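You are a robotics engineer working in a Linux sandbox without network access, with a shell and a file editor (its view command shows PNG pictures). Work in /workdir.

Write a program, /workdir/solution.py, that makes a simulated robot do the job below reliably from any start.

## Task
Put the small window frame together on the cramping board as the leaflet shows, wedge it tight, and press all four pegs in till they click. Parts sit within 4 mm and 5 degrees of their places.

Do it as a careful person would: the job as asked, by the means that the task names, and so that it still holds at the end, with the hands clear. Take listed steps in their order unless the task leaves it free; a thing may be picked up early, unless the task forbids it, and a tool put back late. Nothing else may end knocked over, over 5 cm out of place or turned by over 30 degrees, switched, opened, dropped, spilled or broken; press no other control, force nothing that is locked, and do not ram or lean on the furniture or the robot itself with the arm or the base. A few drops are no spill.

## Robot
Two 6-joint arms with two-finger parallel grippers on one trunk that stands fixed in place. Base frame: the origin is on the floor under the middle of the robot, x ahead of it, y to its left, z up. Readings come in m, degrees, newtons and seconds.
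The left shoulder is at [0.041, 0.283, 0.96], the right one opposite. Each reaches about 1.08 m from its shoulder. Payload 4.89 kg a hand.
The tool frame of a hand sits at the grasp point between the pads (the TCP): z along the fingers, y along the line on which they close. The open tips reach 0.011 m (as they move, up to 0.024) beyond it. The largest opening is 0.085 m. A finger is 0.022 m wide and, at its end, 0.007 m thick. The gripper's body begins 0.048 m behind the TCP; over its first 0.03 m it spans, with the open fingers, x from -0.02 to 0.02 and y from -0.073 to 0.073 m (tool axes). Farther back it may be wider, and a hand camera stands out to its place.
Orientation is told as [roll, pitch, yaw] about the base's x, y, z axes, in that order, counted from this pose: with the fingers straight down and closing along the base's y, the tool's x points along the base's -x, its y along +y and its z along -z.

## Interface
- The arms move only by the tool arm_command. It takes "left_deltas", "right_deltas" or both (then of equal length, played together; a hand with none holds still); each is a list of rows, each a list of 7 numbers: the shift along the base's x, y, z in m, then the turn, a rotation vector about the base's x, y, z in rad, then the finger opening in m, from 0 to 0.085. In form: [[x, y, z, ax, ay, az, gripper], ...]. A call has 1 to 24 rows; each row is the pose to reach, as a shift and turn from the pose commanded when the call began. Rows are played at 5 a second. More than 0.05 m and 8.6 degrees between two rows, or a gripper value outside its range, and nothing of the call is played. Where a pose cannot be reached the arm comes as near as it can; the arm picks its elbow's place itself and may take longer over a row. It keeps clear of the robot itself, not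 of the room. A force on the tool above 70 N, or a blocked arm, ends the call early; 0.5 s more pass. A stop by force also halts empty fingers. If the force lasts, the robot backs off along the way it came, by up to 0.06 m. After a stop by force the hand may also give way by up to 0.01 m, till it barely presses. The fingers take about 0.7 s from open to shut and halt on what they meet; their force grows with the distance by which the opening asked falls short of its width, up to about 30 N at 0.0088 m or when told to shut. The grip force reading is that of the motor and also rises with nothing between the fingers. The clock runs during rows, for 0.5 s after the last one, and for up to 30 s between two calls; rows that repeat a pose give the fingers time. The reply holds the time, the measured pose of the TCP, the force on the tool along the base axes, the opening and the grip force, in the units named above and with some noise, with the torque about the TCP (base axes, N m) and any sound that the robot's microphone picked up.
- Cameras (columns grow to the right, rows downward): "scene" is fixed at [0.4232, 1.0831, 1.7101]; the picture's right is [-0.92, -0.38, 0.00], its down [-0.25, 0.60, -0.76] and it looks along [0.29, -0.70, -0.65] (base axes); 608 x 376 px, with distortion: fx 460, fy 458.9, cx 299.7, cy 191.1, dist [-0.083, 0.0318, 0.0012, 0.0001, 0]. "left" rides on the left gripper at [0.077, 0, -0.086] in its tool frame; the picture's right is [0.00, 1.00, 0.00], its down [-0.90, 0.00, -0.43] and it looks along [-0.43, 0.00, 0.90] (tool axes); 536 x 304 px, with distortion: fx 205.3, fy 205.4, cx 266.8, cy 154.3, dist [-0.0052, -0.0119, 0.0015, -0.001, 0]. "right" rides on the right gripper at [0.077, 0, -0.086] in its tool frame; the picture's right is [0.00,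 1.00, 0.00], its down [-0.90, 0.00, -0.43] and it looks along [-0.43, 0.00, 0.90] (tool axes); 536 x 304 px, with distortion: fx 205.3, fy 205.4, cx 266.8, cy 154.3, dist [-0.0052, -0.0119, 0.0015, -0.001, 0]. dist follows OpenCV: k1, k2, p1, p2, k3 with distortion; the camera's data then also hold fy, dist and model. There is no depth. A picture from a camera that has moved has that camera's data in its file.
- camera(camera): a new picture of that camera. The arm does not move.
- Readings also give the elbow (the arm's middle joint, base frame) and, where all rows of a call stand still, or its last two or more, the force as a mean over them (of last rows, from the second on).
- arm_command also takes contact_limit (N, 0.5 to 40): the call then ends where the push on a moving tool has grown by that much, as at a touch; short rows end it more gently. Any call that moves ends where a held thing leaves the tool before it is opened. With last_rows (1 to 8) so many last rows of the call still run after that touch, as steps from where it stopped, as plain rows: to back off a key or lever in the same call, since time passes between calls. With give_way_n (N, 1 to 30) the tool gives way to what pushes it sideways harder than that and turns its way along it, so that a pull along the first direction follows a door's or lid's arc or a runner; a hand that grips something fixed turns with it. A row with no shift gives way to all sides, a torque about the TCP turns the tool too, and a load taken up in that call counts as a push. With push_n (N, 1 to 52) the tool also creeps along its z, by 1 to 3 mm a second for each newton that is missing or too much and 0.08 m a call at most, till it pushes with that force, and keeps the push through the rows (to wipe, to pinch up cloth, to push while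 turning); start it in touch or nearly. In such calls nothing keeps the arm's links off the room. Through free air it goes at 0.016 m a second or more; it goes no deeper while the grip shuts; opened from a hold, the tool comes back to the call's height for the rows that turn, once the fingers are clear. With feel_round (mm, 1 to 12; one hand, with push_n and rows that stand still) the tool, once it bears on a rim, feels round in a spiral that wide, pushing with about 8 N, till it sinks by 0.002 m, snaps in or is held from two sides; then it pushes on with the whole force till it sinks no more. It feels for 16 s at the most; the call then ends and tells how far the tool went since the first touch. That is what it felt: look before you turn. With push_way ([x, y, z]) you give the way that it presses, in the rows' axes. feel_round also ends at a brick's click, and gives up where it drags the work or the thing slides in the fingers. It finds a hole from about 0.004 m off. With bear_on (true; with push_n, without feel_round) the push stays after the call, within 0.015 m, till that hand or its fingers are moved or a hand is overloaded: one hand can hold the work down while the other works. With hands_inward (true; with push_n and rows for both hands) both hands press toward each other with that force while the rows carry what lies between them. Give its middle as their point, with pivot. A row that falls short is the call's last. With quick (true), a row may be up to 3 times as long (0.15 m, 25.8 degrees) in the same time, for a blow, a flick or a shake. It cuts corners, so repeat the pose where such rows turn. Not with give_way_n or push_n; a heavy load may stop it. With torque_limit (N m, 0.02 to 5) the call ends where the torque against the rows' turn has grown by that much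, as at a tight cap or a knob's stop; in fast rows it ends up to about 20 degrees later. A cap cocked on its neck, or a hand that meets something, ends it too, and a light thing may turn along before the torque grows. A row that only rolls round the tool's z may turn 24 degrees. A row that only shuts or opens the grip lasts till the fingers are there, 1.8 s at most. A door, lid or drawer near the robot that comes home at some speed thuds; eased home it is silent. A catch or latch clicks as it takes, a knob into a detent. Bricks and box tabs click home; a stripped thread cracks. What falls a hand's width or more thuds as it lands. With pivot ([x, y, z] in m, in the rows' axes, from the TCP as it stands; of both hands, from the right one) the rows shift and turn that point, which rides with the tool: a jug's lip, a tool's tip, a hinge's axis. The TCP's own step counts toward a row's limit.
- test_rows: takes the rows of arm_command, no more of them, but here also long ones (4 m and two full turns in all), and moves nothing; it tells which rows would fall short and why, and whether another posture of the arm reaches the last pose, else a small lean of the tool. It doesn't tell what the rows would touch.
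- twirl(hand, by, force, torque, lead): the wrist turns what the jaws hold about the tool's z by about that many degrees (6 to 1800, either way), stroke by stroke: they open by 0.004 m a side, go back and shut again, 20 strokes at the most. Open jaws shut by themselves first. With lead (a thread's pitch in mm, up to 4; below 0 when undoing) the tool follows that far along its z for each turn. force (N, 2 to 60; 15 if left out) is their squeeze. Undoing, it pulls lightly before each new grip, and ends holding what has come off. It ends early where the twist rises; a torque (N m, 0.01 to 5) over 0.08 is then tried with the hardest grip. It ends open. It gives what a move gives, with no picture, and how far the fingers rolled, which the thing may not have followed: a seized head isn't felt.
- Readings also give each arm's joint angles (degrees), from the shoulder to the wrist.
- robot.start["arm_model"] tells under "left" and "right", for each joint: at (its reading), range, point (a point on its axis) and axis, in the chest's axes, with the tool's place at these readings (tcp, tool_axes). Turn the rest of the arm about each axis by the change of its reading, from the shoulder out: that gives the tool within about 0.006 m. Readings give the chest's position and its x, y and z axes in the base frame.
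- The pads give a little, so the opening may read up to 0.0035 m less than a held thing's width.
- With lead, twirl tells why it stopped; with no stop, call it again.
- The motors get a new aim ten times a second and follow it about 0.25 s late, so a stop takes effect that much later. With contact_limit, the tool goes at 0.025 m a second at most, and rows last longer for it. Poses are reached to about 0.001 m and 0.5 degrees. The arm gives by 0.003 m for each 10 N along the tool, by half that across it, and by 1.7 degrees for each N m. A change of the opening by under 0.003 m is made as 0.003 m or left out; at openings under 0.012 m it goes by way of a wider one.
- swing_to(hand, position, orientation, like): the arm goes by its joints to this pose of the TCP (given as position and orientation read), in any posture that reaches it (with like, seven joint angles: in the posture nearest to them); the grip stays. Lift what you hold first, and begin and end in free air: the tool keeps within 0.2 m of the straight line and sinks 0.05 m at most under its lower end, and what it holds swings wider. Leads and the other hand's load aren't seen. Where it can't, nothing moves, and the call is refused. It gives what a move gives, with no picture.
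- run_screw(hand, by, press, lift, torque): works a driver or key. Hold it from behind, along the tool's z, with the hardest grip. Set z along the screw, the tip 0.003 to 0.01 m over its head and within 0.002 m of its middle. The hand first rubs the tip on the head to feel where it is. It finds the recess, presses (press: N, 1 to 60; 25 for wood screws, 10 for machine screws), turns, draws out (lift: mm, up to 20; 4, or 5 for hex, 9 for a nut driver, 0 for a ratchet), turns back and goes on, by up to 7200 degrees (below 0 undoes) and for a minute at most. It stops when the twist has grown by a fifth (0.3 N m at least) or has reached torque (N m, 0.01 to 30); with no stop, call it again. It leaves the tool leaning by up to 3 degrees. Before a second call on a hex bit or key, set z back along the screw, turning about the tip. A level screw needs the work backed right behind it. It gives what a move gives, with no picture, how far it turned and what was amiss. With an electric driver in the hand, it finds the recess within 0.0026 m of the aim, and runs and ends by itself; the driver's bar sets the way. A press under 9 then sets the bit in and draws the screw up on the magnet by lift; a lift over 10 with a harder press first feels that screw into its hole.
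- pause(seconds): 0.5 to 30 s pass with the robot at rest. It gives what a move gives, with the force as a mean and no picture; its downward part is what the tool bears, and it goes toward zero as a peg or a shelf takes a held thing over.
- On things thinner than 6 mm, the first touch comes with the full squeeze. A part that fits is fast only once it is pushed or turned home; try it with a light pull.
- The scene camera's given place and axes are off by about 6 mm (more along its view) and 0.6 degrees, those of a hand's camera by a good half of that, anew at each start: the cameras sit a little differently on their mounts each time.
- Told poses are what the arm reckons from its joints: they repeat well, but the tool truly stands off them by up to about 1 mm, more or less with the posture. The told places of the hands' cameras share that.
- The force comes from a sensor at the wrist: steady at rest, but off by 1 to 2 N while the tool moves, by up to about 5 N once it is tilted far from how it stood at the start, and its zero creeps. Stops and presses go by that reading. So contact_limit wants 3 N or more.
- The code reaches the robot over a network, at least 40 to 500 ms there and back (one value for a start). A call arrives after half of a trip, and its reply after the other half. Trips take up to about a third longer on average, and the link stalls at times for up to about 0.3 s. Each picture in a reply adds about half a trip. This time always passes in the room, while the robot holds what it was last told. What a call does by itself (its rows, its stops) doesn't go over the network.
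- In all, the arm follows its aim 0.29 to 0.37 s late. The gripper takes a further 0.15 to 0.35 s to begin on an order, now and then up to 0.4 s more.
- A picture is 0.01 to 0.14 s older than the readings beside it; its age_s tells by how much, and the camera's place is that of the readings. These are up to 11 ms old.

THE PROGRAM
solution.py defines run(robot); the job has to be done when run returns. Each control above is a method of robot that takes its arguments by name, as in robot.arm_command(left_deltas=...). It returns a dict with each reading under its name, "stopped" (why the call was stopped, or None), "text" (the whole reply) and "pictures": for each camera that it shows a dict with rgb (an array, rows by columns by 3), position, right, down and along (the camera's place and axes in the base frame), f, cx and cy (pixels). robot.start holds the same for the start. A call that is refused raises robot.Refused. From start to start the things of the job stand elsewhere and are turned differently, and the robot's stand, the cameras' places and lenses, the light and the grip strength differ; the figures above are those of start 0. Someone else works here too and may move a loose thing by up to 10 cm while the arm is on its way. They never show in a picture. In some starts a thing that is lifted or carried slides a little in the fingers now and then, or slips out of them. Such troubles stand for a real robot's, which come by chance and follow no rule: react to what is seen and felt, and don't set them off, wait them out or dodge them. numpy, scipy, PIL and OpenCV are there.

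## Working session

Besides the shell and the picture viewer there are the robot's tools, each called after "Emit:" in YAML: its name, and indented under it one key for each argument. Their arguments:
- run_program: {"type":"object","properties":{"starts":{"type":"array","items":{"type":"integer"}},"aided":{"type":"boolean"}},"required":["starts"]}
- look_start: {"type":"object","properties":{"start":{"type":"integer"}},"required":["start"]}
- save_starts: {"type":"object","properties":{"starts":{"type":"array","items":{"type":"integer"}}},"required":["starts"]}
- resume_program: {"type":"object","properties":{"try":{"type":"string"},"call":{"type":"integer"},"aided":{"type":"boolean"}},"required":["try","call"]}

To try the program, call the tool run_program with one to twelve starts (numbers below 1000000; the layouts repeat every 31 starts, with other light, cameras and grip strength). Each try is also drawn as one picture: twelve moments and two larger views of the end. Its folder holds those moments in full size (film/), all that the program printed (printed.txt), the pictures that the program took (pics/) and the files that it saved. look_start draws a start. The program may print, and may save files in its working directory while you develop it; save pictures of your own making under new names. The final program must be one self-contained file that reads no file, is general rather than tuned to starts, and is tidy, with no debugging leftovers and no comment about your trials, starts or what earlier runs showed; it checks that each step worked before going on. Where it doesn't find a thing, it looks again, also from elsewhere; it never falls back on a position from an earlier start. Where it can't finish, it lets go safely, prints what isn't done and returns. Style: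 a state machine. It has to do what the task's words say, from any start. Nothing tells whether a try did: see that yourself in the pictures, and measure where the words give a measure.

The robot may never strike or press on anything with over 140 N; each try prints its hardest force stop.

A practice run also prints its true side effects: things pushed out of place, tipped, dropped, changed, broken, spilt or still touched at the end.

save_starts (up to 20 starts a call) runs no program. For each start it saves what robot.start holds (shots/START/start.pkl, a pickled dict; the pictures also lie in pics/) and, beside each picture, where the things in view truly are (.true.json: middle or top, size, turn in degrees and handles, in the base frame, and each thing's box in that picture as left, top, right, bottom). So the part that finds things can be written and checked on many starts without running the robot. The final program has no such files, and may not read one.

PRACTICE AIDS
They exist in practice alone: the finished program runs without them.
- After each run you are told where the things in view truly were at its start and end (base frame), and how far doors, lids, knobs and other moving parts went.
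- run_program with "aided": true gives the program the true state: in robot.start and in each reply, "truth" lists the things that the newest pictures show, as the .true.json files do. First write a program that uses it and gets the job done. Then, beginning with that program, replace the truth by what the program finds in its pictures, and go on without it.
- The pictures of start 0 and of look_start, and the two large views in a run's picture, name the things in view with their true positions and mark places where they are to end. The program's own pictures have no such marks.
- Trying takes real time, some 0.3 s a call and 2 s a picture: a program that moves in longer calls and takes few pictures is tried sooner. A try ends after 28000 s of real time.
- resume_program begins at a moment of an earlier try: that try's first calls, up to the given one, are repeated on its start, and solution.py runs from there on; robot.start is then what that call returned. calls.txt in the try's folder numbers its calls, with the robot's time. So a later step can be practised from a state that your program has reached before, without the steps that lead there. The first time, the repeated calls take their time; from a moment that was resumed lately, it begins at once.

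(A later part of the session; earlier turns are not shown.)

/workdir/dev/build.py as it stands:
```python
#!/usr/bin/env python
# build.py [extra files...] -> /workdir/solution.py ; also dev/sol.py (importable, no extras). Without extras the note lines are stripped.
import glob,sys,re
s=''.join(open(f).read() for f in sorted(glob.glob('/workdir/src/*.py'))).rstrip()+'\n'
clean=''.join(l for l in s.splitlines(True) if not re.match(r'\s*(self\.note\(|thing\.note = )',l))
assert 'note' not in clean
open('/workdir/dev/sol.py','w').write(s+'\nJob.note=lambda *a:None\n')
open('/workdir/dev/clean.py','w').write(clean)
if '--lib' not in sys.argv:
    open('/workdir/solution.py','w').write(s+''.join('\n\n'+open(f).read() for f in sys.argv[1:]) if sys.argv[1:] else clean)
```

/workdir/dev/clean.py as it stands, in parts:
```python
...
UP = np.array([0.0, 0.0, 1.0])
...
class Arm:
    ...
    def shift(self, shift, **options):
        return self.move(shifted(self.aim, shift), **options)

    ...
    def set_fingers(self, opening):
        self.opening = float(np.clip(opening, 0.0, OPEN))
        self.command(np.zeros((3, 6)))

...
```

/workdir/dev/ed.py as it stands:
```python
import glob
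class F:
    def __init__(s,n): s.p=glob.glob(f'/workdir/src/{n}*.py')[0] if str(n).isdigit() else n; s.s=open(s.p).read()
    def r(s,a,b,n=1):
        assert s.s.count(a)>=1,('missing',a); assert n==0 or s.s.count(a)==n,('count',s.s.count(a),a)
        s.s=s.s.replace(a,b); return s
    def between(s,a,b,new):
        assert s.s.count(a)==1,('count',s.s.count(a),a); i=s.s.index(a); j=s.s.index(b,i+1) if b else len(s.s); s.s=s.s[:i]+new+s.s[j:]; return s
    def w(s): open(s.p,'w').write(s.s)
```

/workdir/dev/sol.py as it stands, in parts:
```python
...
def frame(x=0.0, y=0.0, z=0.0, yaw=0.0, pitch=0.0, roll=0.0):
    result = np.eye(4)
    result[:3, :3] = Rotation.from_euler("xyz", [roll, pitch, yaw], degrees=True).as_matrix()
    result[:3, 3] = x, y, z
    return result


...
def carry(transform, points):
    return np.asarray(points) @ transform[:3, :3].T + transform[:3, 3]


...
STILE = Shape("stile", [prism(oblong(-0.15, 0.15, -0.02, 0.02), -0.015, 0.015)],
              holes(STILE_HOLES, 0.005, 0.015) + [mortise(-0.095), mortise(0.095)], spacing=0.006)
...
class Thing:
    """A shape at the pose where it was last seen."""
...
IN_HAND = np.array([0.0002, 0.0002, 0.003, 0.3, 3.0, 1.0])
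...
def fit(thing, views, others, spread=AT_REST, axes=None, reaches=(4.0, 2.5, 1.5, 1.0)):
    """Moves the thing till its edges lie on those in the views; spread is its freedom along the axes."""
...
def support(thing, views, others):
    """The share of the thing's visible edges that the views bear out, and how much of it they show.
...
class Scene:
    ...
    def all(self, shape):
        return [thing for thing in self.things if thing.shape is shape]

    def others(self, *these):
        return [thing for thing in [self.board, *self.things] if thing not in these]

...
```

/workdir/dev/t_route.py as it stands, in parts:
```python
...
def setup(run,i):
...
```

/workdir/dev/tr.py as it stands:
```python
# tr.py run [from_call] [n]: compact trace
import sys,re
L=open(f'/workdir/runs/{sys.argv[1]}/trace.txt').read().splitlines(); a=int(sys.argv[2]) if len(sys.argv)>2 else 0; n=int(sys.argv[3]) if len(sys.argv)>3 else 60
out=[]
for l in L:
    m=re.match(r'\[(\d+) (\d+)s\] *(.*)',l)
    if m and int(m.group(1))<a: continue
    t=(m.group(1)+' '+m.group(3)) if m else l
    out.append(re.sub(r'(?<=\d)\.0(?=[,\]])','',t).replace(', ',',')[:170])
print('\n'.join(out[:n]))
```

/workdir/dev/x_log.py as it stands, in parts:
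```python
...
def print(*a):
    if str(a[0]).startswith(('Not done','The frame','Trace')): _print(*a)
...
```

```bash
cd /workdir && cat src/70_plan.py
```

```text
# ---------------------------------------------------------------- planning

# Where along its length each part may be taken, the best place first.
HOLDS = {STILE: (0.0, 0.02, -0.02, 0.04, -0.04, 0.06, -0.06), RAIL: (0.0, 0.015, -0.015, 0.03, -0.03),
         WEDGE: (0.012, 0.024, 0.0, 0.036, -0.012, -0.03), DOG: (0.017, 0.01, 0.022, 0.0),
         PEG: (0.014, 0.018, 0.021, 0.0, -0.01)}
OVER_ALL = 0.855                                # with the TCP this high, the fingers pass over every part
TILTS = np.arange(-60.0, 56.0, 5.0)
# Spots of the bench, in the board's frame, where a part may be put down to be taken anew.
STOPOVERS = [(x, y) for y in (0.27, -0.27, 0.36, -0.36) for x in (-0.1, 0.0)]
PAD_POINT = 0.008                               # the middle of a grip lies this far back from the fingertips


class Plan:
    """A way for one arm to take a thing at one tool pose and to leave it at another."""

    def __init__(self, cost, arm, start, end=None, opening=OPEN, width=None, goal=None):
        self.cost, self.arm, self.start, self.end = cost, arm, start, end
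        self.opening, self.width, self.goal = opening, width, goal


def cheapest(plans):
    return min(filter(None, plans), key=lambda plan: plan.cost, default=None)


def holds(thing):
    """Rows of: the point between the pads, the way they close, the thing's width and depth there, and a cost."""
    shape, rows = thing.shape, []
    length, across, deep = shape.size
    if shape in ROUND:
        ways = [frame(yaw=heading(thing.axis) + turn)[:3, 1] for turn in np.arange(0.0, 360.0, 15.0)]
        ways = [way for way in ways if abs(way @ thing.axis) < 0.1]
    else:
        ways = [sign * way for way in thing.pose[:3, 1:3].T for sign in (1.0, -1.0) if abs(way[2]) < 0.7]
    asides = (0.006, -0.006) if thing.upright and shape not in ROUND else (0.0,)
    for (rank, along), way, aside in itertools.product(enumerate(HOLDS[shape]), ways, asides):
        point = thing.middle + along * thing.axis + aside * np.cross(way, thing.axis)
        sizes = 0.02 + 0.16 * (along + PAD) if shape is WEDGE else across, deep
        is_by_top = abs(way @ thing.pose[:3, 2]) > 0.7
        rows.append((*point, *way, *sizes[::-1 if is_by_top else 1], 0.3 * rank))
    if shape in ROUND and abs(thing.axis[2]) < 0.1:
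        rows += [(*thing.middle + aside * ways[0], *np.cross(way, UP), length, deep, 1.0 + 150.0 * abs(aside))
                 for aside in (0.0, 0.004, -0.004, 0.0075, -0.0075) for way in ways]
    return np.array(rows)


def grips(thing, floor):
    """Tool poses that take the thing, the width between the pads at each, and how poor a grip it is."""
    rows, rounded = holds(thing), thing.shape in ROUND
    extras = [0.0] if thing.upright else [0.0, 0.004] if rounded else [0.0, 0.005, 0.01, 0.014, 0.017]
    row, tilt, extra = combinations(np.arange(len(rows)), TILTS, extras)
    point, way, (width, deep, cost) = rows[row, :3], rows[row, 3:6], rows[row, 6:].T
    to_tip = PAD_POINT * np.cos(np.radians(tilt))
    to_corner = to_tip + PAD * abs(np.sin(np.radians(tilt)))
    rise = np.maximum(0.0, floor + (0.002 if rounded else 0.005) + to_corner - point[:, 2]) + extra
    poses = np.c_[point + rise[:, None] * unit(UP - way[:, 2:] * way), wrap(heading(way) - 90.0), tilt,
                  np.degrees(np.arcsin(way[:, 2]))]
    poses[:, :3] -= tool_frames(poses)[:, :3, 2] * (tip_reach(width) - PAD_POINT)[:, None]
    if rounded:
        bite = to_corner - rise
        cost, keep = cost + 100.0 * extra, bite > 0.0025
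    else:
        bite = deep / 2 - rise + to_tip
        cost, keep = cost + 3.0 * ramp(bite, 0.018, 0.005) ** 2, bite > 0.0055
    return poses[keep], width[keep], cost[keep]


def squared(pose, tool):
    """The pose of a round thing once the pads have centred it and turned it square to their closing line."""
    local = inv(tool) @ pose
    turn = frame(local[0, 3], 0.0, local[2, 3])
    turn[:3, :3] = Rotation.align_vectors([local[:3, 0] * [1, 0, 1]], [local[:3, 0]])[0].as_matrix() @ local[:3, :3]
    return tool @ turn


def likenesses(shape, pose):
    """The poses in which a thing of that shape fills the same room as in this one."""
    if shape in ROUND:
        return [pose @ frame(roll=spin) for spin in np.arange(0.0, 360.0, 5.0)]
    return [pose @ frame(yaw=yaw) for yaw in ((0.0, 180.0) if shape is RAIL else (0.0,))]


def fingertips(poses, opening, rise=0.0):
    """The corners of the fingers at each pose, up to that height over their ends."""
    tip = tip_reach(opening)
    pieces = [box(-PAD, PAD, -opening / 2 - thick, opening / 2 + thick, tip - max(rise, back), tip - back)
              for thick, back in ((0.0065, 0.0), (0.0125, 0.007)) if back <= rise]
    frames = tool_frames(poses)
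    return np.vstack([carry(piece, CUBE) for piece in pieces]) @ frames[:, :3, :3].transpose(0, 2, 1) + frames[:, None, :3, 3]


class Planner:
    """Chooses grips, pushes, routes and viewpoints that are in reach and touch nothing else."""

    def __init__(self, scene, arms):
        self.scene, self.arms = scene, arms
        self.tried = []

    def obstacles(self, arm, thing=None):
        """All that this arm has to keep clear of while it works on the thing."""
        return np.vstack([self.scene.obstacles(thing)] + [other.boxes(other.home) for other in self.arms if other is not arm])

    def strain(self, arm, poses):
        """How awkward each pose is, or how like one that has failed; infinite if it or the air above is out of reach."""
        posture, above = (Posture(arm.side, tool_frames(poses + [0, 0, rise, 0, 0, 0])) for rise in (0.0, 0.05))
        cost = (1.5 * ramp(above.stretch, 0.785, 0.811) + (poses[:, 4] / 35.0) ** 2 + 0.4 * ramp(poses[:, 4], 0.0, -30.0)
                + 0.5 * (posture.twist / 168.0) ** 2 + 0.4 * arm.parked)
        for pose in self.tried:
            cost += 1.0 * ((norm(poses[:, :3] - pose[:3], axis=1) < 0.006) & (abs(wrap(poses[:, 3:] - pose[3:])).max(1) < 8.0))
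        return np.where(posture.in_reach & above.in_reach, cost, np.inf)

    @staticmethod
    def room(arm, poses, opening, obstacles, load=None):
        """The gap between the obstacles and the arm, with its load, at each pose."""
        frames = tool_frames(poses)
        pieces = gripper_boxes(opening) if load is None else np.vstack([gripper_boxes(opening), load])
        return clearance(np.concatenate([frames[:, None] @ pieces, Posture(arm.side, frames).boxes()], 1), obstacles)

    def crowding(self, arm, poses, openings, thing, poses_of_thing):
        """How close the hand comes to other things, and its body to the thing itself; infinite if it touches."""
        gap, obstacles = np.zeros(len(poses)), self.obstacles(arm, thing)
        relative = inv(poses_of_thing) @ tool_frames(poses)
        for opening in np.unique(openings):
            same = openings == opening
            gap[same] = np.minimum(self.room(arm, poses[same], opening, obstacles),
                                   clearance(relative[same][:, None] @ gripper_boxes(opening)[4:], thing.shape.boxes))
        return np.where(gap > 0.0012, 3.0 * ramp(gap, 0.006, 0.001) ** 2, np.inf)

    def takes(self, arm, thing):
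        """The grips that this arm can make on the thing where it lies: poses, widths, openings and costs."""
        poses, widths, costs = grips(thing, self.scene.floor(thing.middle))
        costs = costs + self.strain(arm, poses)
        index, slack = combinations(np.flatnonzero(np.isfinite(costs)), [0.008, 0.004, 0.002])
        poses, widths, openings = poses[index], widths[index], widths[index] + 2 * slack
        costs = costs[index] + 2.0 * ramp(slack, 0.008, 0.002) ** 2 + self.crowding(arm, poses, openings, thing, thing.pose)
        order = [i for i in np.argsort(costs) if np.isfinite(costs[i])]
        order = np.array(order, int)[np.sort(np.unique(index[order], return_index=True)[1])]
        return poses[order], widths[order], openings[order], costs[order]

    def vacant(self, thing, poses, margin):
        """Those of the poses at which the thing would keep that margin from all that it doesn't rest on."""
        raised = np.array([frame(z=abs(margin) + 0.001) @ pose @ thing.shape.boxes for pose in poses])
        gaps = clearance(raised, self.scene.obstacles(thing), margin + 0.001)
        return [pose for pose, gap in zip(poses, gaps) if gap > margin]

    def transfer(self, thing, goals, takes=None):
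        """The best plan that takes the thing to one of the goal poses, or None."""
        best = None
        for arm in self.arms if len(goals) else ():
            starts, widths, openings, costs = takes[arm] if takes else self.takes(arm, thing)
            grip, goal = combinations(np.arange(len(starts)), np.arange(len(goals)))
            ends = tool_poses(np.array(goals)[goal] @ inv(thing.pose) @ tool_frames(starts)[grip])
            total = np.where((abs(ends[:, 4]) < 61.0) & (abs(ends[:, 5]) < 3.0), costs[grip] + self.strain(arm, ends), np.inf)
            order = np.argsort(total)[:min(np.isfinite(total).sum(), 3000)]
            for batch in np.split(order, range(100, len(order), 300)) if len(order) else ():
                if best and total[batch[0]] >= best.cost:
                    break
                full = total[batch] + self.crowding(arm, ends[batch], widths[grip[batch]] + 0.006, thing,
                                                    np.array(goals)[goal[batch]])
                i, cost = batch[full.argmin()], full.min()
                if np.isfinite(cost):
                    best = cheapest([best, Plan(cost, arm, starts[grip[i]], ends[i], openings[grip[i]],
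                                                widths[grip[i]], goals[goal[i]])])
        return best

    def free_spots(self, thing, rest):
        """The poses in which the thing, turned as in that rest, can be put on a free spot of the bench."""
        height = rest[2, 3] - Thing(thing.shape, rest).corners[:, 2].min() + BENCH_Z - BOARD_Z
        rest = frame(*-rest[:3, 3]) @ rest
        return self.vacant(thing, [self.scene.on_board(x, y, height, yaw) @ rest
                                   for x, y in STOPOVERS for yaw in np.arange(0.0, 360.0, 45.0)], 0.02)

    def set_down(self, arm):
        """The best plan that puts what the arm holds on a free spot, or None."""
        spots = np.reshape(self.free_spots(arm.held, arm.held.pose), (-1, 4, 4))
        ends = tool_poses(spots @ inv(arm.grasp))
        costs = self.strain(arm, ends) + self.crowding(arm, ends, np.full(len(ends), arm.width + 0.008), arm.held, spots)
        return cheapest(Plan(cost, arm, arm.aim, end, goal=spot) for cost, end, spot in zip(costs, ends, spots) if cost < np.inf)

    def stopover(self, thing, goals):
        """The best plan that puts the thing down where it can be taken to one of the goals, or None.

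        A wedge that lies on its side is stood on its butt, from where it can be laid flat.
        """
        takes = {arm: self.takes(arm, thing) for arm in self.arms}
        spots = self.free_spots(thing, np.eye(4))
        if thing.shape is DOG and thing.axis[2] > 0.99:
            spots = self.free_spots(thing, STANDING)[::8]
        elif thing.shape is WEDGE and thing.on_side:
            spots, goals = self.free_spots(thing, ON_BUTT), spots
        lying, plans = thing.pose, []
        for spot in spots if any(len(poses) for poses, *_ in takes.values()) else ():
            first = self.transfer(thing, likenesses(thing.shape, spot), takes)
            if first and not any(plan.cost < first.cost + 1.0 for plan in plans):
                thing.pose = spot
                second = self.transfer(thing, goals)
                thing.pose = lying
                if second:
                    first.cost += second.cost
                    plans.append(first)
        return cheapest(plans)

    def touches(self, thing, starts, ends, opening, costs=0.0):
        """The best of the straight strokes from starts to ends, for whichever arm, or None."""
        plans = []
        for arm in self.arms:
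            cost = costs + np.maximum(self.strain(arm, starts), self.strain(arm, ends))
            gap = np.min([self.room(arm, poses, opening, self.obstacles(arm, thing))
                          for poses in (starts, (starts + ends) / 2, ends)], 0)
            gap = np.minimum(gap, clearance(tool_frames(starts)[:, None] @ gripper_boxes(opening), thing.boxes))
            cost = np.where(gap > 0.0012, cost + 3.0 * ramp(gap, 0.005, 0.001) ** 2, np.inf)
            if np.isfinite(cost.min()):
                plans.append(Plan(cost.min(), arm, starts[cost.argmin()], ends[cost.argmin()], opening))
        return cheapest(plans)

    def push(self, thing, spot, way, travel, opening=0.0):
        """A plan that pushes the thing along the level way, with the fingertips at that spot of its side."""
        asides = [0.0, 0.003, -0.003] + [0.008, -0.008] * (thing.shape in ROUND)
        turns, tilts, asides = combinations([0.0, 180.0] if opening else [0.0, 90.0, 180.0, 270.0], TILTS, asides)
        poses = np.c_[np.zeros((len(turns), 3)), heading(way) + turns, tilts, np.zeros(len(turns))]
        top, floor, aside = thing.corners[:, 2].max(), self.scene.floor(thing.middle), np.cross(UP, way)
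        ends, fingers = fingertips(poses, opening), fingertips(poses, opening, top - floor - 0.008)
        poses[:, :3] = (np.r_[spot[:2], floor + min(0.006, 0.3 * (top - floor))] - np.outer(ends[..., 2].min(1), UP)
                        - np.outer((fingers @ way).max(1), way) + np.outer(asides - (ends @ aside).mean(1), aside))
        return self.touches(thing, shifted(poses, -0.008 * way), shifted(poses, travel * way), opening,
                            100.0 * abs(asides) + 0.3 * (turns % 180 == 0))

    def press(self, thing, spot, travel):
        """A plan that brings the lowest edge of the shut fingers down on that spot of the thing's top."""
        yaws, tilts = combinations(np.arange(-180.0, 180.0, 15.0), TILTS)
        poses = np.c_[np.zeros((len(yaws), 3)), yaws, tilts, np.zeros(len(yaws))]
        edge = np.c_[np.sign(tilts) * (PAD - 0.001), np.zeros(len(yaws)), np.full(len(yaws), tip_reach(0.0))]
        poses[:, :3] = spot - (tool_frames(poses)[:, :3, :3] @ edge[:, :, None])[..., 0]
        return self.touches(thing, shifted(poses, 0.008 * UP), shifted(poses, travel), 0.0)

    def drag(self, thing):
        """A plan that shifts the thing to where it is easier to take, or None.

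        What would roll under the fingertips is pushed. The rest is drawn along under them, near its
        trailing edge so that it doesn't tip.
        """
        lying, floor, plans = thing.pose, self.scene.floor(thing.middle), []
        for way in (self.scene.on_board(yaw=yaw)[:3, 0] for yaw in np.arange(0.0, 360.0, 22.5)):
            behind = -((thing.corners - thing.middle) @ way).min()
            for distance in (0.015, 0.03, 0.06, 0.09):
                swept = [frame(*(share * distance * way)) @ lying for share in (0.25, 0.5, 0.75, 1.0)]
                if thing.shape in ROUND:
                    plan = self.push(thing, thing.middle - behind * way, way, distance + behind / 2)
                else:
                    spot = thing.middle + 0.02 * thing.axis - 0.006 * way
                    plan = self.press(thing, np.r_[spot[:2], thing.corners[:, 2].max()], distance * way)
                if not plan or len(self.vacant(thing, swept, -0.002)) < len(swept) or self.scene.floor(swept[-1][:3, 3]) < floor - 0.003:
                    break
                thing.pose, plan.goal = swept[-1], swept[-1]
                hemmed = 20.0 - 200.0 * clearance(frame(z=0.03) @ thing.boxes, self.scene.obstacles(thing))
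                plan.cost += 20.0 * distance + min(self.takes(arm, thing)[-1].min(initial=hemmed) for arm in self.arms)
                thing.pose = lying
                plans.append(plan)
        return cheapest(plans)

    def lookout(self, plan):
        """A pose short of the plan's start, from which the hand's camera sees what it is going for."""
        arm, axis = plan.arm, tool_frames(plan.start)[:3, 2]
        back = arm.within_reach(plan.start, -axis * max(0.05, (plan.start[2] - OVER_ALL) / axis[2]))
        is_clear = self.room(arm, arm.above(back, OVER_ALL)[None], OPEN, self.obstacles(arm))[0] > 0.015
        return arm.above(back if is_clear else plan.start, OVER_ALL)

    def route(self, arm, goal):
        """The poses of a clear way to the goal."""
        start, goal = arm.aim, arm.unwound(goal)
        middle, dice = (start + goal) / 2, np.random.default_rng(0)
        inward = middle[:3] + 0.12 * unit(np.array([0.55, 0.1 * arm.side, middle[2]]) - middle[:3])
        ways = [[], [np.r_[start[:3], goal[3:]]], [np.r_[goal[:3], start[3:]]], [np.r_[inward, start[3:]], np.r_[inward, goal[3:]]]]
        for first, last in [start, goal] + dice.normal(size=(25, 2, 6)) * [0.06, 0.1, 0.0, 15.0, 0.0, 0.0]:
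            ways += [[first], [last], [first, last]]
        for via, margin in itertools.product(ways, (0.018 if arm.held else 0.012, 0.009)):
            poses = self.raised(arm, path_through([start, *via, goal], 0.015, 6.0), margin)
            if poses is not None:
                return [*poses, goal]
        raise Trouble("there is no clear way for the arm")

    def raised(self, arm, poses, margin):
        """The way raised till it clears all things by that margin, or None. A load is kept low, lest it fall far."""
        low = self.scene.obstacles(arm.held, post=False)
        tall = np.vstack([self.scene.post()] + [other.boxes(other.pose) for other in self.arms if other is not arm])
        load = arm.grasp @ arm.held.shape.boxes if arm.held else None
        opening = max(arm.opening, min(arm.width, OPEN))

        def least_rise(is_enough):
            rise = np.zeros(len(poses))
            for step in 0.16 / 2.0 ** np.arange(7):
                rise += step * ~is_enough(poses + np.outer(rise + step - 0.0025, np.eye(6)[2]))
            return rise

        needed = poses[:, 2] + least_rise(lambda trial: self.room(arm, trial, opening, low, load) > margin)
        apart = abs(np.subtract.outer(*[np.arange(len(poses))] * 2))
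        heights = (needed - 0.008 * np.maximum(apart - 1, 0)).max(1)
        if not arm.held or self.scene.missing():
            spare = least_rise(lambda trial: ~Posture(arm.side, tool_frames(trial)).in_reach) - 0.005
            heights = np.maximum(heights, np.minimum(OVER_ALL + 0.02 * bool(arm.held), poses[:, 2] + spare))
        poses = np.c_[poses[:, :2], heights, poses[:, 3:]]
        if Posture(arm.side, tool_frames(poses[2:])).in_reach.all() and self.room(arm, poses, opening, tall, load).min() > 0.0005:
            return poses

    def viewpoint(self, spot, distance, arms, yaw=None):
        """The arm and the pose from which its camera best sees the spot at about that distance."""
        yaws, tilts, farther = combinations(np.arange(-90.0, 91.0, 15.0), np.arange(-10.0, 41.0, 5.0), [0.0, 0.03, 0.06, 0.12])
        poses = np.c_[np.zeros((len(yaws), 3)), yaws, tilts, np.zeros(len(yaws))]
        sight = LENS + (distance + farther)[:, None] * unit(np.array([-0.25, 0.0, 1.0]))
        poses[:, :3] = spot - (tool_frames(poses)[:, :3, :3] @ sight[:, :, None])[..., 0]
        plans = []
        for arm in arms:
            cost = self.strain(arm, poses) + 20.0 * farther + (0.0 if yaw is None else ((yaws - yaw) / 20.0) ** 2)
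            cost[self.room(arm, poses, OPEN, self.obstacles(arm)) < 0.025] = np.inf
            if np.isfinite(cost.min()):
                plans.append(Plan(cost.min(), arm, poses[cost.argmin()]))
        return cheapest(plans)
```

```bash
cd /workdir && python dev/tr.py 029_start104 38 22 | cut -c1-170; ls runs/029_start104/pics | head -30 | tr '\n' ' '
```

```text
40 plan left transfer 0.1 [0.784,0.301,0.77,12.913,0,-0] [0.802,0.051,0.792,-90.331,0,0]
45 grip 40.0 0.98 0.22 [0.8,-0.1,-0]
45 put_down far stile pic 19
48 steady 0.21 0.21 [0,0,0] [0,0,0]
50 down 18.0
50 TROUBLE the stile came down on something
50 recover far stile pic 20
50 put_down far stile pic 20
54 steady 0.16 0.18 [-0,-0,-14.2] [0,-3,-0.2]
56 down 17.7
56 TROUBLE the stile came down on something
56 recover far stile pic 21
59 search far stile pic 21
66 recall stile [0.805,0.338,0.773] 0.0 False
66 found stile [0.791,0.34,0.755] [-1,0.01,-0] 0.99 pic 23
72 confirm stile [0.791,0.34,0.755] [(0.88,[0.791,0.34,0.755],[-1,0.01,-0]),(0.81,[0.791,0.34,0.755],[-1,0.01,0])]
72 bring far stile pic 27
74 plan left transfer 0.1 [0.791,0.34,0.77,-0.746,0,0] [0.802,0.052,0.792,-90.294,0,0]
79 grip 40.0 0.99 0.23 [1.3,-0.2,-0]
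79 put_down far stile pic 29
83 steady 1.09 1.09 [0,0,0] [0,0,0]
85 down 0.1
000_left.json 000_left.png 000_right.json 000_right.png 000_scene.json 000_scene.png 005_left.json 005_left.png 008_left.json 008_left.png 010_left.json 010_left.png 013_left.json 013_left.png 015_left.json 015_left.png 018_left.json 018_left.png 020_left.json 020_left.png 022_left.json 022_left.png 025_left.json 025_left.png 029_right.json 029_right.png 032_right.json 032_right.png 034_right.json 034_right.png 
```

```bash
cd /workdir && python - <<'E'
from PIL import Image
import glob
fs=[f for f in sorted(glob.glob('runs/029_start104/pics/*_left.png')) if 44<=int(f.split('/')[-1][:3])<=56]
print(fs)
ims=[Image.open(f) for f in fs]
W,H=ims[0].size
o=Image.new('RGB',(W*2,H*((len(ims)+1)//2)))
for i,m in enumerate(ims): o.paste(m,(W*(i%2),H*(i//2)))
o.save('v/s104.png')
E
```

```text
['runs/029_start104/pics/050_left.png']
```

View /workdir/v/s104.png

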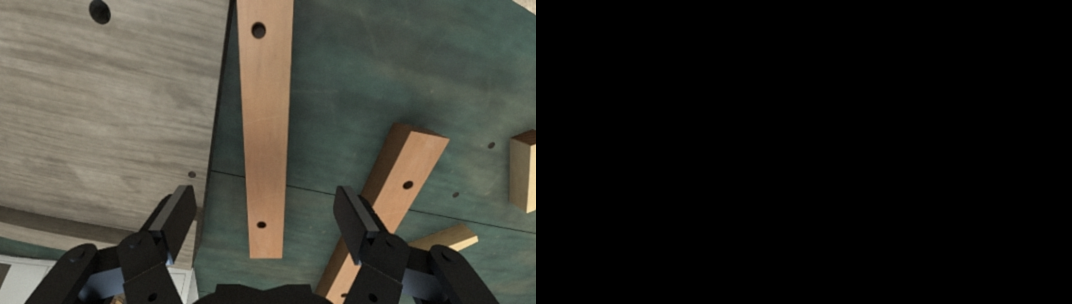

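```bash
cd /workdir && python - <<'E'
from PIL import Image
import glob
fs=[f for f in sorted(glob.glob('runs/029_start104/pics/*.png')) if not f.split('/')[-1].startswith('000')][18:22]
print(fs)
ims=[Image.open(f) for f in fs]
W,H=ims[0].size
o=Image.new('RGB',(W*2,H*((len(ims)+1)//2)))
for i,m in enumerate(ims): o.paste(m,(W*(i%2),H*(i//2)))
o.save('v/s104.png')
E
```

```text
['runs/029_start104/pics/057_left.png', 'runs/029_start104/pics/061_left.png', 'runs/029_start104/pics/068_left.png', 'runs/029_start104/pics/077_left.png']
```

View /workdir/v/s104.png

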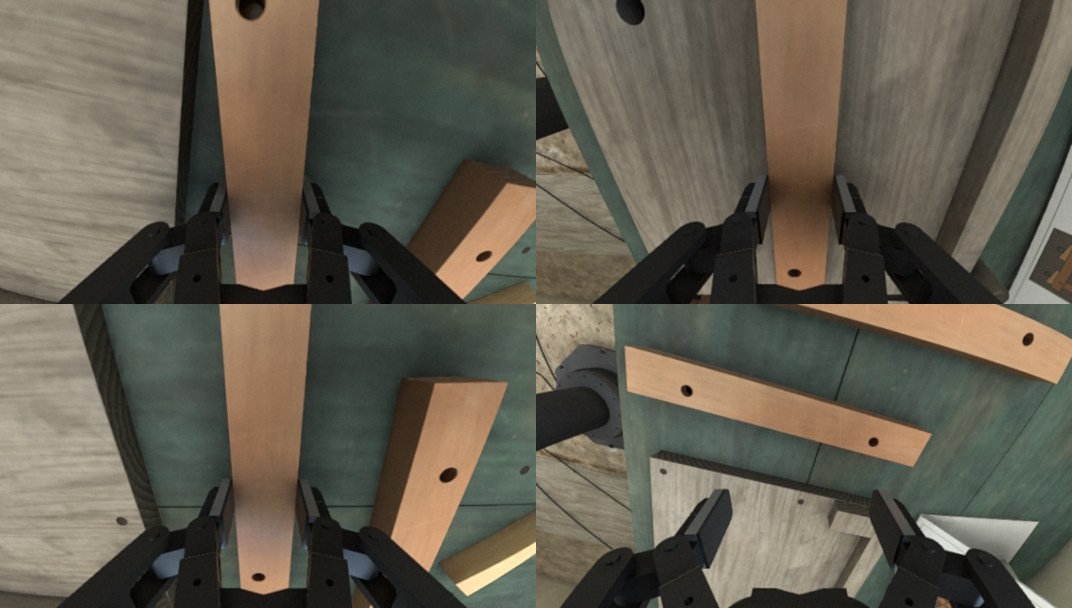

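```bash
cd /workdir/dev && cat t_route.py | head -40; ls t_*.py | tr '\n' ' '
```

```text
from ds import *
def setup(run,i):
    log=load('/workdir/runs/'+run); v,sc=at(log,i,True)
    s=start_of(run); arms=[Arm(Rob(s%31),n) for n in('left','right')]
    for a in arms:
        mine=a.name==log[i]['hand']
        a.tool=v.tool if mine else tool_frames(a.home); a.aim=a.pose=a.unwound(tool_poses(a.tool))
        a.width=a.opening=v.opening if mine else OPEN
        if mine: me=a
    return log,v,sc,arms,me,Planner(sc,arms)
def why(pl,arm,goal,z=None):
    low = pl.scene.obstacles(arm.held, post=False); load = arm.grasp @ arm.held.shape.boxes if arm.held else None
    oth=[o for o in pl.arms if o is not arm][0]
    goal=arm.unwound(goal)
    for h in (0,.02,.05,.1,.15):
        zz=max(min(arm.aim[2],goal[2]),0 if arm.held else OVER_ALL)+h
        P=path_through([np.r_[p[:2],max(p[2],zz),p[3:]] for p in (arm.aim,goal)],.015,6.)
        po=Posture(arm.side,tool_frames(P))
        print(round(zz,3),'stretch',np.round([po.stretch[0],po.stretch.max(),po.stretch[-1]],3),'twist',np.round([po.twist[0],po.twist.max(),po.twist[-1]]),
          *[(n,np.round(1000*pl.room(arm,P,arm.opening,o,load)[[0,-1]]),round(1000*pl.room(arm,P,arm.opening,o,load).min())) for n,o in (('low',low),('post',pl.scene.post()),('arm',oth.boxes(oth.pose)))])
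if __name__=='__main__':
    log,v,sc,arms,me,pl=setup('016_start16',53)
    dog=[d for d in sc.all(DOG) if not d.upright][0]
    hole=sc.board.pose@leaflet_steps()[5].place
    p=pl.transfer(dog,likenesses(DOG,hole)); print(p.arm.name,np.round(p.start,3),np.round(p.end,3),np.round(me.aim,3))
    axis = tool_frames(p.start)[:3, 2]
    lookout = shifted(p.start, -axis * max(0.05, (p.start[2] - OVER_ALL) / axis[2])); why(pl,p.arm,lookout)
    for run,i,end in (('016_start6',66,[0.701, -0.198, 0.793, 69.965, 10.0, -0.0]),('016_start7',76,[0.707, -0.287, 0.794, -108.036, 25.0, 0.0]),('016_start7',80,[0.707, -0.287, 0.793, -108.005, 25.049, 0.058])):
        log,v,sc,arms,me,pl=setup(run,i); print(run,me.name,np.round(me.aim,3))
        me.held=min(sc.all(WEDGE),key=lambda t:norm(t.middle-me.aim[:3])); me.grasp=inv(me.tool)@me.held.pose; me.aim=shifted(me.aim,.02*UP)
        why(pl,me,shifted(end,.018*UP))
t_board.py t_cal.py t_cal2.py t_cal3.py t_col.py t_cross.py t_dog.py t_drop.py t_err.py t_grip.py t_hunt.py t_lie.py t_mem.py t_miss.py t_peg.py t_plan.py t_red.py t_refresh.py t_route.py t_score.py t_slide.py t_sup.py t_survey.py t_wedge.py 
```

```bash
cd /workdir/dev && cat ds.py | head -50; cat t_slide.py | head -30; grep -h "steady" ../runs/02[469]_*/trace.txt | awk '{ if ($5<0.62) print }' | cut -c1-100 | head -20; grep -h "steady" ../runs/02[469]_*/trace.txt | wc -l
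```

```text
import pickle,glob,os,sys,time
sys.path.insert(0,'/workdir/dev')
from layouts import *
class H:
    def __init__(s,name): s.name=name; s.mount=np.eye(4); s.calibrated=False; s.grey=np.zeros(3); s.held=None; s.side=1 if name=='left' else -1
def load(run):
    log=pickle.load(open(f'{run}/log.pkl','rb'))
    pngs=[p for p in sorted(glob.glob(f'{run}/pics/*.png'),key=lambda p:int(os.path.basename(p).split('_')[0])) if not os.path.basename(p).startswith('000_') and 'scene' not in os.path.basename(p)]
    assert len(pngs)==len(log),(len(pngs),len(log))
    for e,p in zip(log,pngs):
        e['picture']['rgb']=cv2.imread(p)[:,:,::-1].copy(); e['png']=p
    return log
def views(log):
    hands={n:H(n) for n in('left','right')}
    return hands,[View(hands[e['hand']],e['picture'],e['tool'],e['opening']) for e in log]
def start_of(run): return int(run.rsplit('start',1)[1])
def draw(view,things,scale=2,others=None):
    im=cv2.resize(np.ascontiguousarray(view.picture['rgb'][:,:,::-1]),None,fx=scale,fy=scale,interpolation=cv2.INTER_CUBIC)
    for t in things:
        idx=view.visible_edges(t,[o for o in (others or things) if o is not t])
        if len(idx):
            for p in view.project(carry(t.pose,t.shape.points[idx])):
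                x,y=(p+0.5)*scale-0.5
                cv2.circle(im,(int(round(x)),int(round(y))),0,(0,0,255),-1)
    return im
RUNS=sorted(glob.glob('/workdir/runs/011_*')+glob.glob('/workdir/runs/012_*'))
def prepared(run):
    log=load(run); hands,vs=views(log); n0=len(vs)-14
    b=[b for b in map(board_in,vs[:n0]) if b][0]
    for h,own in(('left',vs[n0:n0+4]),('right',vs[n0+7:n0+11])):
        calibrate(hands[h],own,b)
    for v in vs: v.settle()
    sc=Scene(b)
    tr=[]
    for e in log:
        for t in e['truth']:
            if not any(o['name']==t['name'] and np.allclose(o['centre'],t['centre'],atol=.003) for o in tr): tr.append(t)
    return sc,vs[n0:],tr,log[n0:]
NAME={v:k for k,v in SH.items()}
def errs(th,tr):
    c=[t for t in tr if t['name']==NAME.get(th.shape)]
    if not c: return None
    t=min(c,key=lambda t:norm(np.array(t['centre'])-th.middle))
    d=(th.middle-t['centre'])*1000
    dy=wrap(heading(th.pose[:3,0])-t['yaw']) if th.shape not in(DOG,PEG) else 0
    if th.shape is RAIL: dy=(dy+90)%180-90
    return np.r_[d,dy]
BYNAME={s.name:s for s in (LEAFLET,STILE,RAIL,BLOCK,WEDGE,DOG,PEG,BOARD)}
def crop(v,th,others=(),r=40,scale=4,overlay=True):
    im=draw(v,[th] if overlay else [],scale,list(others) or None); c=v.project(th.middle[None])[0]*scale
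from ds import *
for run in sorted(sum((glob.glob(f'/workdir/runs/{a}*') for a in sys.argv[1:]),[])):
    log=pickle.load(open(f'{run}/log.pkl','rb')); out=[]
    for i,e in enumerate(log):
        for n,p,hd in e['things'] or []:
            if hd and e['truth']:
                c=[t for t in e['truth'] if t['name']==NAME[BYNAME[n]]]
                if not c: continue
                t=min(c,key=lambda t:norm(t['centre']-p[:3,3])); d=(t['centre']-p[:3,3])*1000
                yaw=tool_poses(e['tool'])[3]; d=frame(yaw=-yaw)[:3,:3]@d
                if norm(d)>2.2 or t['tilt']>2: out.append(f"{i}:{n}{np.round(d).astype(int).tolist()}t{t['tilt']}")
    print(run[-12:],' '.join(out))
[48 117s]    steady 0.21 0.21 [0.0, 0.0, 0.0] [0.0, 0.0, 0.0]
[54 128s]    steady 0.16 0.18 [-0.0, -0.0, -14.2] [0.0, -3.0, -0.2]
216
```

```bash
cd /workdir/dev && export OMP_NUM_THREADS=1 && cat > t_steady.py <<'E'
from t_route import *
for i in (19,20):
    log,v,sc,arms,me,pl=setup('029_start104',i)
    n,before,_=[t for t in log[i]['things'] if t[2]][0]
    thing=min(sc.all(STILE),key=lambda t:norm(t.middle-before[:3,3])); others=sc.others(thing)
    axes = frame(*carry(me.tool, [0.0, 0.0, 0.015]), me.pose[3]); res=[]
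    for slide, turn in itertools.product((0.0, 0.004, 0.008, 0.012,.016,.02), (0.0, 7.0, -7.0,14.,-14.)):
        trial = Thing(thing.shape, axes @ frame(z=-slide, pitch=turn) @ inv(axes) @ before)
        fit(trial, [v], others, IN_HAND, axes, (8.0, 4.0, 2.5, 1.5, 1.0)); pose=trial.pose
        res.append((round(support(trial,[v],others)[0],2),slide,turn,np.round((inv(axes)[:3, :3] @ (pose - before)[:3, 3]) * 1000, 1).tolist(), np.round(Rotation.from_matrix(inv(axes)[:3, :3] @ pose[:3, :3] @ before[:3, :3].T @ axes[:3, :3]).as_rotvec(degrees=True), 1).tolist()))
    for r in sorted(res)[::-1][:5]: print(i,r)
E
python t_steady.py
```

```text
19 (np.float64(0.22), 0.02, 7.0, [2.3, -0.1, -18.5], [-0.0, 0.3, -0.2])
19 (np.float64(0.22), 0.016, -14.0, [-3.7, -0.0, -17.6], [-0.0, -0.7, -0.2])
19 (np.float64(0.21), 0.016, 7.0, [1.9, -0.1, -18.4], [-0.0, 0.2, -0.2])
19 (np.float64(0.21), 0.012, -7.0, [-1.3, -0.0, -17.2], [-0.0, -1.0, -0.2])
19 (np.float64(0.21), 0.008, 14.0, [1.9, -0.1, -18.3], [0.0, 0.2, -0.2])
20 (np.float64(0.32), 0.0, 14.0, [0.1, -0.3, -9.3], [-0.1, 10.8, 2.8])
20 (np.float64(0.21), 0.02, 7.0, [2.4, -0.0, -18.2], [0.0, 0.2, -0.2])
20 (np.float64(0.2), 0.004, -14.0, [-0.7, -0.0, -12.9], [-0.0, -4.5, -0.2])
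20 (np.float64(0.2), 0.0, -14.0, [-0.1, 0.0, -6.8], [-0.0, -9.3, -0.2])
20 (np.float64(0.19), 0.016, -7.0, [-1.9, 0.0, -17.5], [-0.0, -0.4, -0.2])
```

```bash
cd /workdir/dev && export OMP_NUM_THREADS=1 && cat > t_steady.py <<'E'
from t_route import *
for i in (19,20):
    log,v,sc,arms,me,pl=setup('029_start104',i)
    n,before,_=[t for t in log[i]['things'] if t[2]][0]
    thing=min(sc.all(STILE),key=lambda t:norm(t.middle-before[:3,3])); others=sc.others(thing)
    axes = frame(*carry(me.tool, [0.0, 0.0, 0.015]), me.pose[3]); res=[]
    for slide, x in itertools.product((.016,.02), np.arange(-.03,.031,.005)):
        trial = Thing(thing.shape, axes @ frame(x,z=-slide) @ inv(axes) @ before)
        fit(trial, [v], others, IN_HAND+[.003,0,0,0,0,0], axes, (8.0, 4.0, 2.5, 1.5, 1.0)); pose=trial.pose
        res.append((round(support(trial,[v],others)[0],2),slide,round(x,3),np.round((inv(axes)[:3, :3] @ (pose - before)[:3, 3]) * 1000, 1).tolist(), np.round(Rotation.from_matrix(inv(axes)[:3, :3] @ pose[:3, :3] @ before[:3, :3].T @ axes[:3, :3]).as_rotvec(degrees=True), 1).tolist()))
    for r in sorted(res)[::-1][:3]: print(i,r)
E
python t_steady.py; grep -h "steady" ../runs/02[469]_*/trace.txt | python -c "
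import sys,re,numpy as np
R=np.array([[float(x) for x in re.findall(r'-?\d+\.\d+',l.split('steady')[1])] for l in sys.stdin])
print(len(R),np.sort(R[:,4])[:30])"
```

```text
19 (np.float64(1.0), 0.02, np.float64(-0.01), [-10.1, -0.0, -18.4], [-0.0, 0.1, -0.2])
19 (np.float64(1.0), 0.02, np.float64(-0.015), [-15.1, 0.0, -18.2], [-0.0, 0.0, -0.2])
19 (np.float64(1.0), 0.02, np.float64(-0.02), [-20.0, 0.0, -18.3], [-0.0, 0.0, -0.2])
20 (np.float64(1.0), 0.02, np.float64(-0.01), [-10.0, 0.0, -18.0], [0.0, 0.1, -0.2])
20 (np.float64(1.0), 0.02, np.float64(-0.015), [-15.0, 0.1, -18.1], [0.0, 0.1, -0.2])
20 (np.float64(1.0), 0.02, np.float64(-0.02), [-20.0, 0.1, -18.0], [0.0, 0.1, -0.2])
216 [-14.2 -10.8  -9.5  -8.   -6.6  -6.2  -5.3  -5.   -5.   -4.2  -4.2  -3.9
  -3.6  -3.4  -3.1  -3.   -2.9  -2.5  -2.3  -1.9  -0.4  -0.3  -0.2   0.
   0.    0.    0.    0.    0.    0. ]
```

```bash
cd /workdir/dev && cp -r ../src ../src_029 && python - <<'E'
from ed import F
F(80).r('''        return abs(offset[:2]).max() < 0.0016 * leeway and angle < 1.2 * leeway
''','''        aside = 0.0016 * leeway if step is self.steps[0] else max(0.0016 * leeway, 0.0025)
        return abs(offset[0]) < 0.0016 * leeway and abs(offset[1]) < aside and angle < 1.2 * leeway
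''').r('''        if arm.width > arm.opening + 0.003:
            if thing:
                arm.shift(-0.1 * UP, step=0.004, touch=4.0)
            arm.set_fingers(arm.width + 0.008)
''','''        is_blocked = arm.width > arm.opening + 0.003
        if thing and is_blocked:
            arm.shift(-0.1 * UP, step=0.004, touch=4.0)
        if thing or is_blocked:
            arm.set_fingers(arm.width + 0.008)
''').w()
E
python build.py --lib; cp clean.py before_fmt.py; awk 'length>120 {print FILENAME":"FNR": "$0}' ../src/*.py | grep -v "self.note(" | sed 's#../src/##'
```

```text
20_shapes.py:97:               spacing=0.003, boxes=[frame(y=0.01 * way, yaw=4.57 * way) @ box(-0.05, 0.05, 0.0, -0.012 * way, -0.012, 0.012)
40_vision.py:51:         self.colour = cv2.GaussianBlur(cv2.merge([np.log(red / green), np.log(green), np.log(green / blue)]), (0, 0), 0.7)
40_vision.py:109:         """A map of new edges, as doubled angles, and of the redness, weighted by how well each cell is seen; and that weight."""
40_vision.py:143:         slope, aslant = norm(profile[:, 2:] - profile[:, :-2], axis=2) / light, norm(left - right, axis=2)[:, 2:-2] / (2 * light)
40_vision.py:220:             radii = abs(places - (normals * view.project(middles)).sum(1)) * norm(view.eye - middles, axis=1) / view.picture["f"]
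40_vision.py:227:     """Seeks the dark middle of each dog hole: the board's points, and their normals, places and weights in the picture."""
40_vision.py:250:         found = [(view, *(hole_marks(view, board) if reach > 5.0 else edge_marks(view, board, reach))) for view in views]
50_scene.py:85:     feet = level(np.transpose(combinations(np.arange(0.16, 0.34, 0.007), np.arange(-0.24, 0.24, 0.01))), BENCH_Z - BOARD_Z)
50_scene.py:88:         inner, outer = (carry(board.pose, feet[:, None] + carry(frame(yaw=yaw) @ LEANING, rim + way * inward)) for way in (1, -1))
50_scene.py:150:             rise, pitch, roll = linprog([1.0, 0.0, 0.0], np.c_[-np.ones(len(points)), points[:, 0], -points[:, 1]], gaps,
50_scene.py:151:                                         bounds=[(None, None), (-sway, sway), np.array([-sway, sway]) * (thing.shape not in ROUND)]).x
50_scene.py:155:         return thing.upright or abs(thing.axis[2]) < 0.01 and (thing.shape in ROUND or abs(thing.pose[2, :3]).max() > 0.9999)
50_scene.py:199:         if ((shares > 0.4) & (shown > 0.2)).sum() < 2 or shown.max() < 0.33 or redness and not low < np.median(redness) < high:
50_scene.py:201:         doubts = sum(other.shape is thing.shape and norm(other.middle - thing.middle) < 0.015 for other in self.phantoms)
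50_scene.py:222:             trials.append((support(trial, views, others)[0] - any(shift) * (0.12 if thing.shape in ROUND else 0.04), trial))
50_scene.py:231:             if thing.shape is LEAFLET or thing is view.hand.held or thing not in self.things or not view.can_place(thing):
50_scene.py:254:         """Seeks what is missing on the whole bench, or round that spot and on top of other things too; returns its finds."""
50_scene.py:263:                 if not self.admit(self.stray_pegs(views, region) if shape is PEG else self.lying(shape, views, region, levels)):
70_plan.py:89:     return np.vstack([carry(piece, CUBE) for piece in pieces]) @ frames[:, :3, :3].transpose(0, 2, 1) + frames[:, None, :3, 3]
70_plan.py:101:         return np.vstack([self.scene.obstacles(thing)] + [other.boxes(other.home) for other in self.arms if other is not arm])
70_plan.py:104:         """How awkward each pose is, or how like one that has failed; infinite if it or the air above is out of reach."""
70_plan.py:106:         cost = (1.5 * ramp(above.stretch, 0.785, 0.811) + (poses[:, 4] / 35.0) ** 2 + 0.4 * ramp(poses[:, 4], 0.0, -30.0)
70_plan.py:109:             cost += 1.0 * ((norm(poses[:, :3] - pose[:3], axis=1) < 0.006) & (abs(wrap(poses[:, 3:] - pose[3:])).max(1) < 8.0))
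70_plan.py:135:         costs = costs[index] + 2.0 * ramp(slack, 0.008, 0.002) ** 2 + self.crowding(arm, poses, openings, thing, thing.pose)
70_plan.py:153:             total = np.where((abs(ends[:, 4]) < 61.0) & (abs(ends[:, 5]) < 3.0), costs[grip] + self.strain(arm, ends), np.inf)
70_plan.py:177:         costs = self.strain(arm, ends) + self.crowding(arm, ends, np.full(len(ends), arm.width + 0.008), arm.held, spots)
70_plan.py:178:         return cheapest(Plan(cost, arm, arm.aim, end, goal=spot) for cost, end, spot in zip(costs, ends, spots) if cost < np.inf)
70_plan.py:252:                 if not plan or len(self.vacant(thing, swept, -0.002)) < len(swept) or self.scene.floor(swept[-1][:3, 3]) < floor - 0.003:
70_plan.py:273:         ways = [[], [np.r_[start[:3], goal[3:]]], [np.r_[goal[:3], start[3:]]], [np.r_[inward, start[3:]], np.r_[inward, goal[3:]]]]
70_plan.py:302:         if Posture(arm.side, tool_frames(poses[2:])).in_reach.all() and self.room(arm, poses, opening, tall, load).min() > 0.0005:
70_plan.py:307:         yaws, tilts, farther = combinations(np.arange(-90.0, 91.0, 15.0), np.arange(-10.0, 41.0, 5.0), [0.0, 0.03, 0.06, 0.12])
80_job.py:14:         return seen[:3, 3] - self.place[:3, 3], np.degrees(np.arccos(min(abs(alike) if self.shape is RAIL else alike, 1.0)))
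80_job.py:22:         return is_level and angle < 28.0 and (offset > offsets.min(0) - margin).all() and (offset < offsets.max(0) + margin).all()
80_job.py:29:             + [Step(f"{name} rail", RAIL, frame(0.03, 0.095 * side, 0.015), "slide_in", [frame(-0.025, 0.095 * side, 0.015)])
80_job.py:31:             + [Step("near stile", STILE, frame(-0.045, 0.0, 0.015, -90.0), "slide_in", [frame(-0.1, 0.0, 0.015, -90.0)])]
80_job.py:32:             + [Step(f"{name} dog", DOG, frame(-0.0975, 0.085 * side, 0.01) @ STANDING, "press_in") for name, side in sides]
80_job.py:47: SEARCH = list(itertools.product((-0.1, 0.04, 0.18), np.arange(-0.45, 0.61, 0.15))) + [(0.3, y) for y in (-0.4, 0.4, 0.55)]
80_job.py:214:             self.arm.follow([np.r_[self.arm.aim[:2], 1.05, 0.0, 5.0, 0.0], np.array([x, y, 1.05, 0.0, 5.0, 0.0])], rest=2)
80_job.py:299:             place = min((stile.pose @ frame(x, y, 0.015) @ STANDING for stile in self.scene.all(STILE) for x, y in STILE_HOLES),
80_job.py:392:         if carry(inv(board.pose), stile.corners)[:, 1].max() > 0.1515 and self.planner.vacant(stile, [stile.pose], 0.0005):
80_job.py:398:                 return self.planner.push(stile, carry(stile.pose, [0.0, 0.02, 0.0]), board.pose[:3, 0], 0.003 - offset[0], 0.06)
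80_job.py:426:         return frame(*(rails[0].middle + rails[1].middle) / 2 - 0.075 * along, heading(rails[0].middle - rails[1].middle) - 180.0)
80_job.py:451:             return self.planner.push(wedge, butt, unit(home - butt) if norm(home - butt) > 0.02 else board.pose[:3, 1], norm(home - butt))
80_job.py:480:         while arm.clicks == clicks and arm.force[2] - unloaded < (48.0 if part.shape is PEG else 10.0) and arm.pose[2] > floor:
80_job.py:492:             self.scene.refresh(self.look_at(self.scene.on_board(-0.02, y, 0.03)[:3, 3], 0.2, yaw=0.0), *self.scene.things)
```

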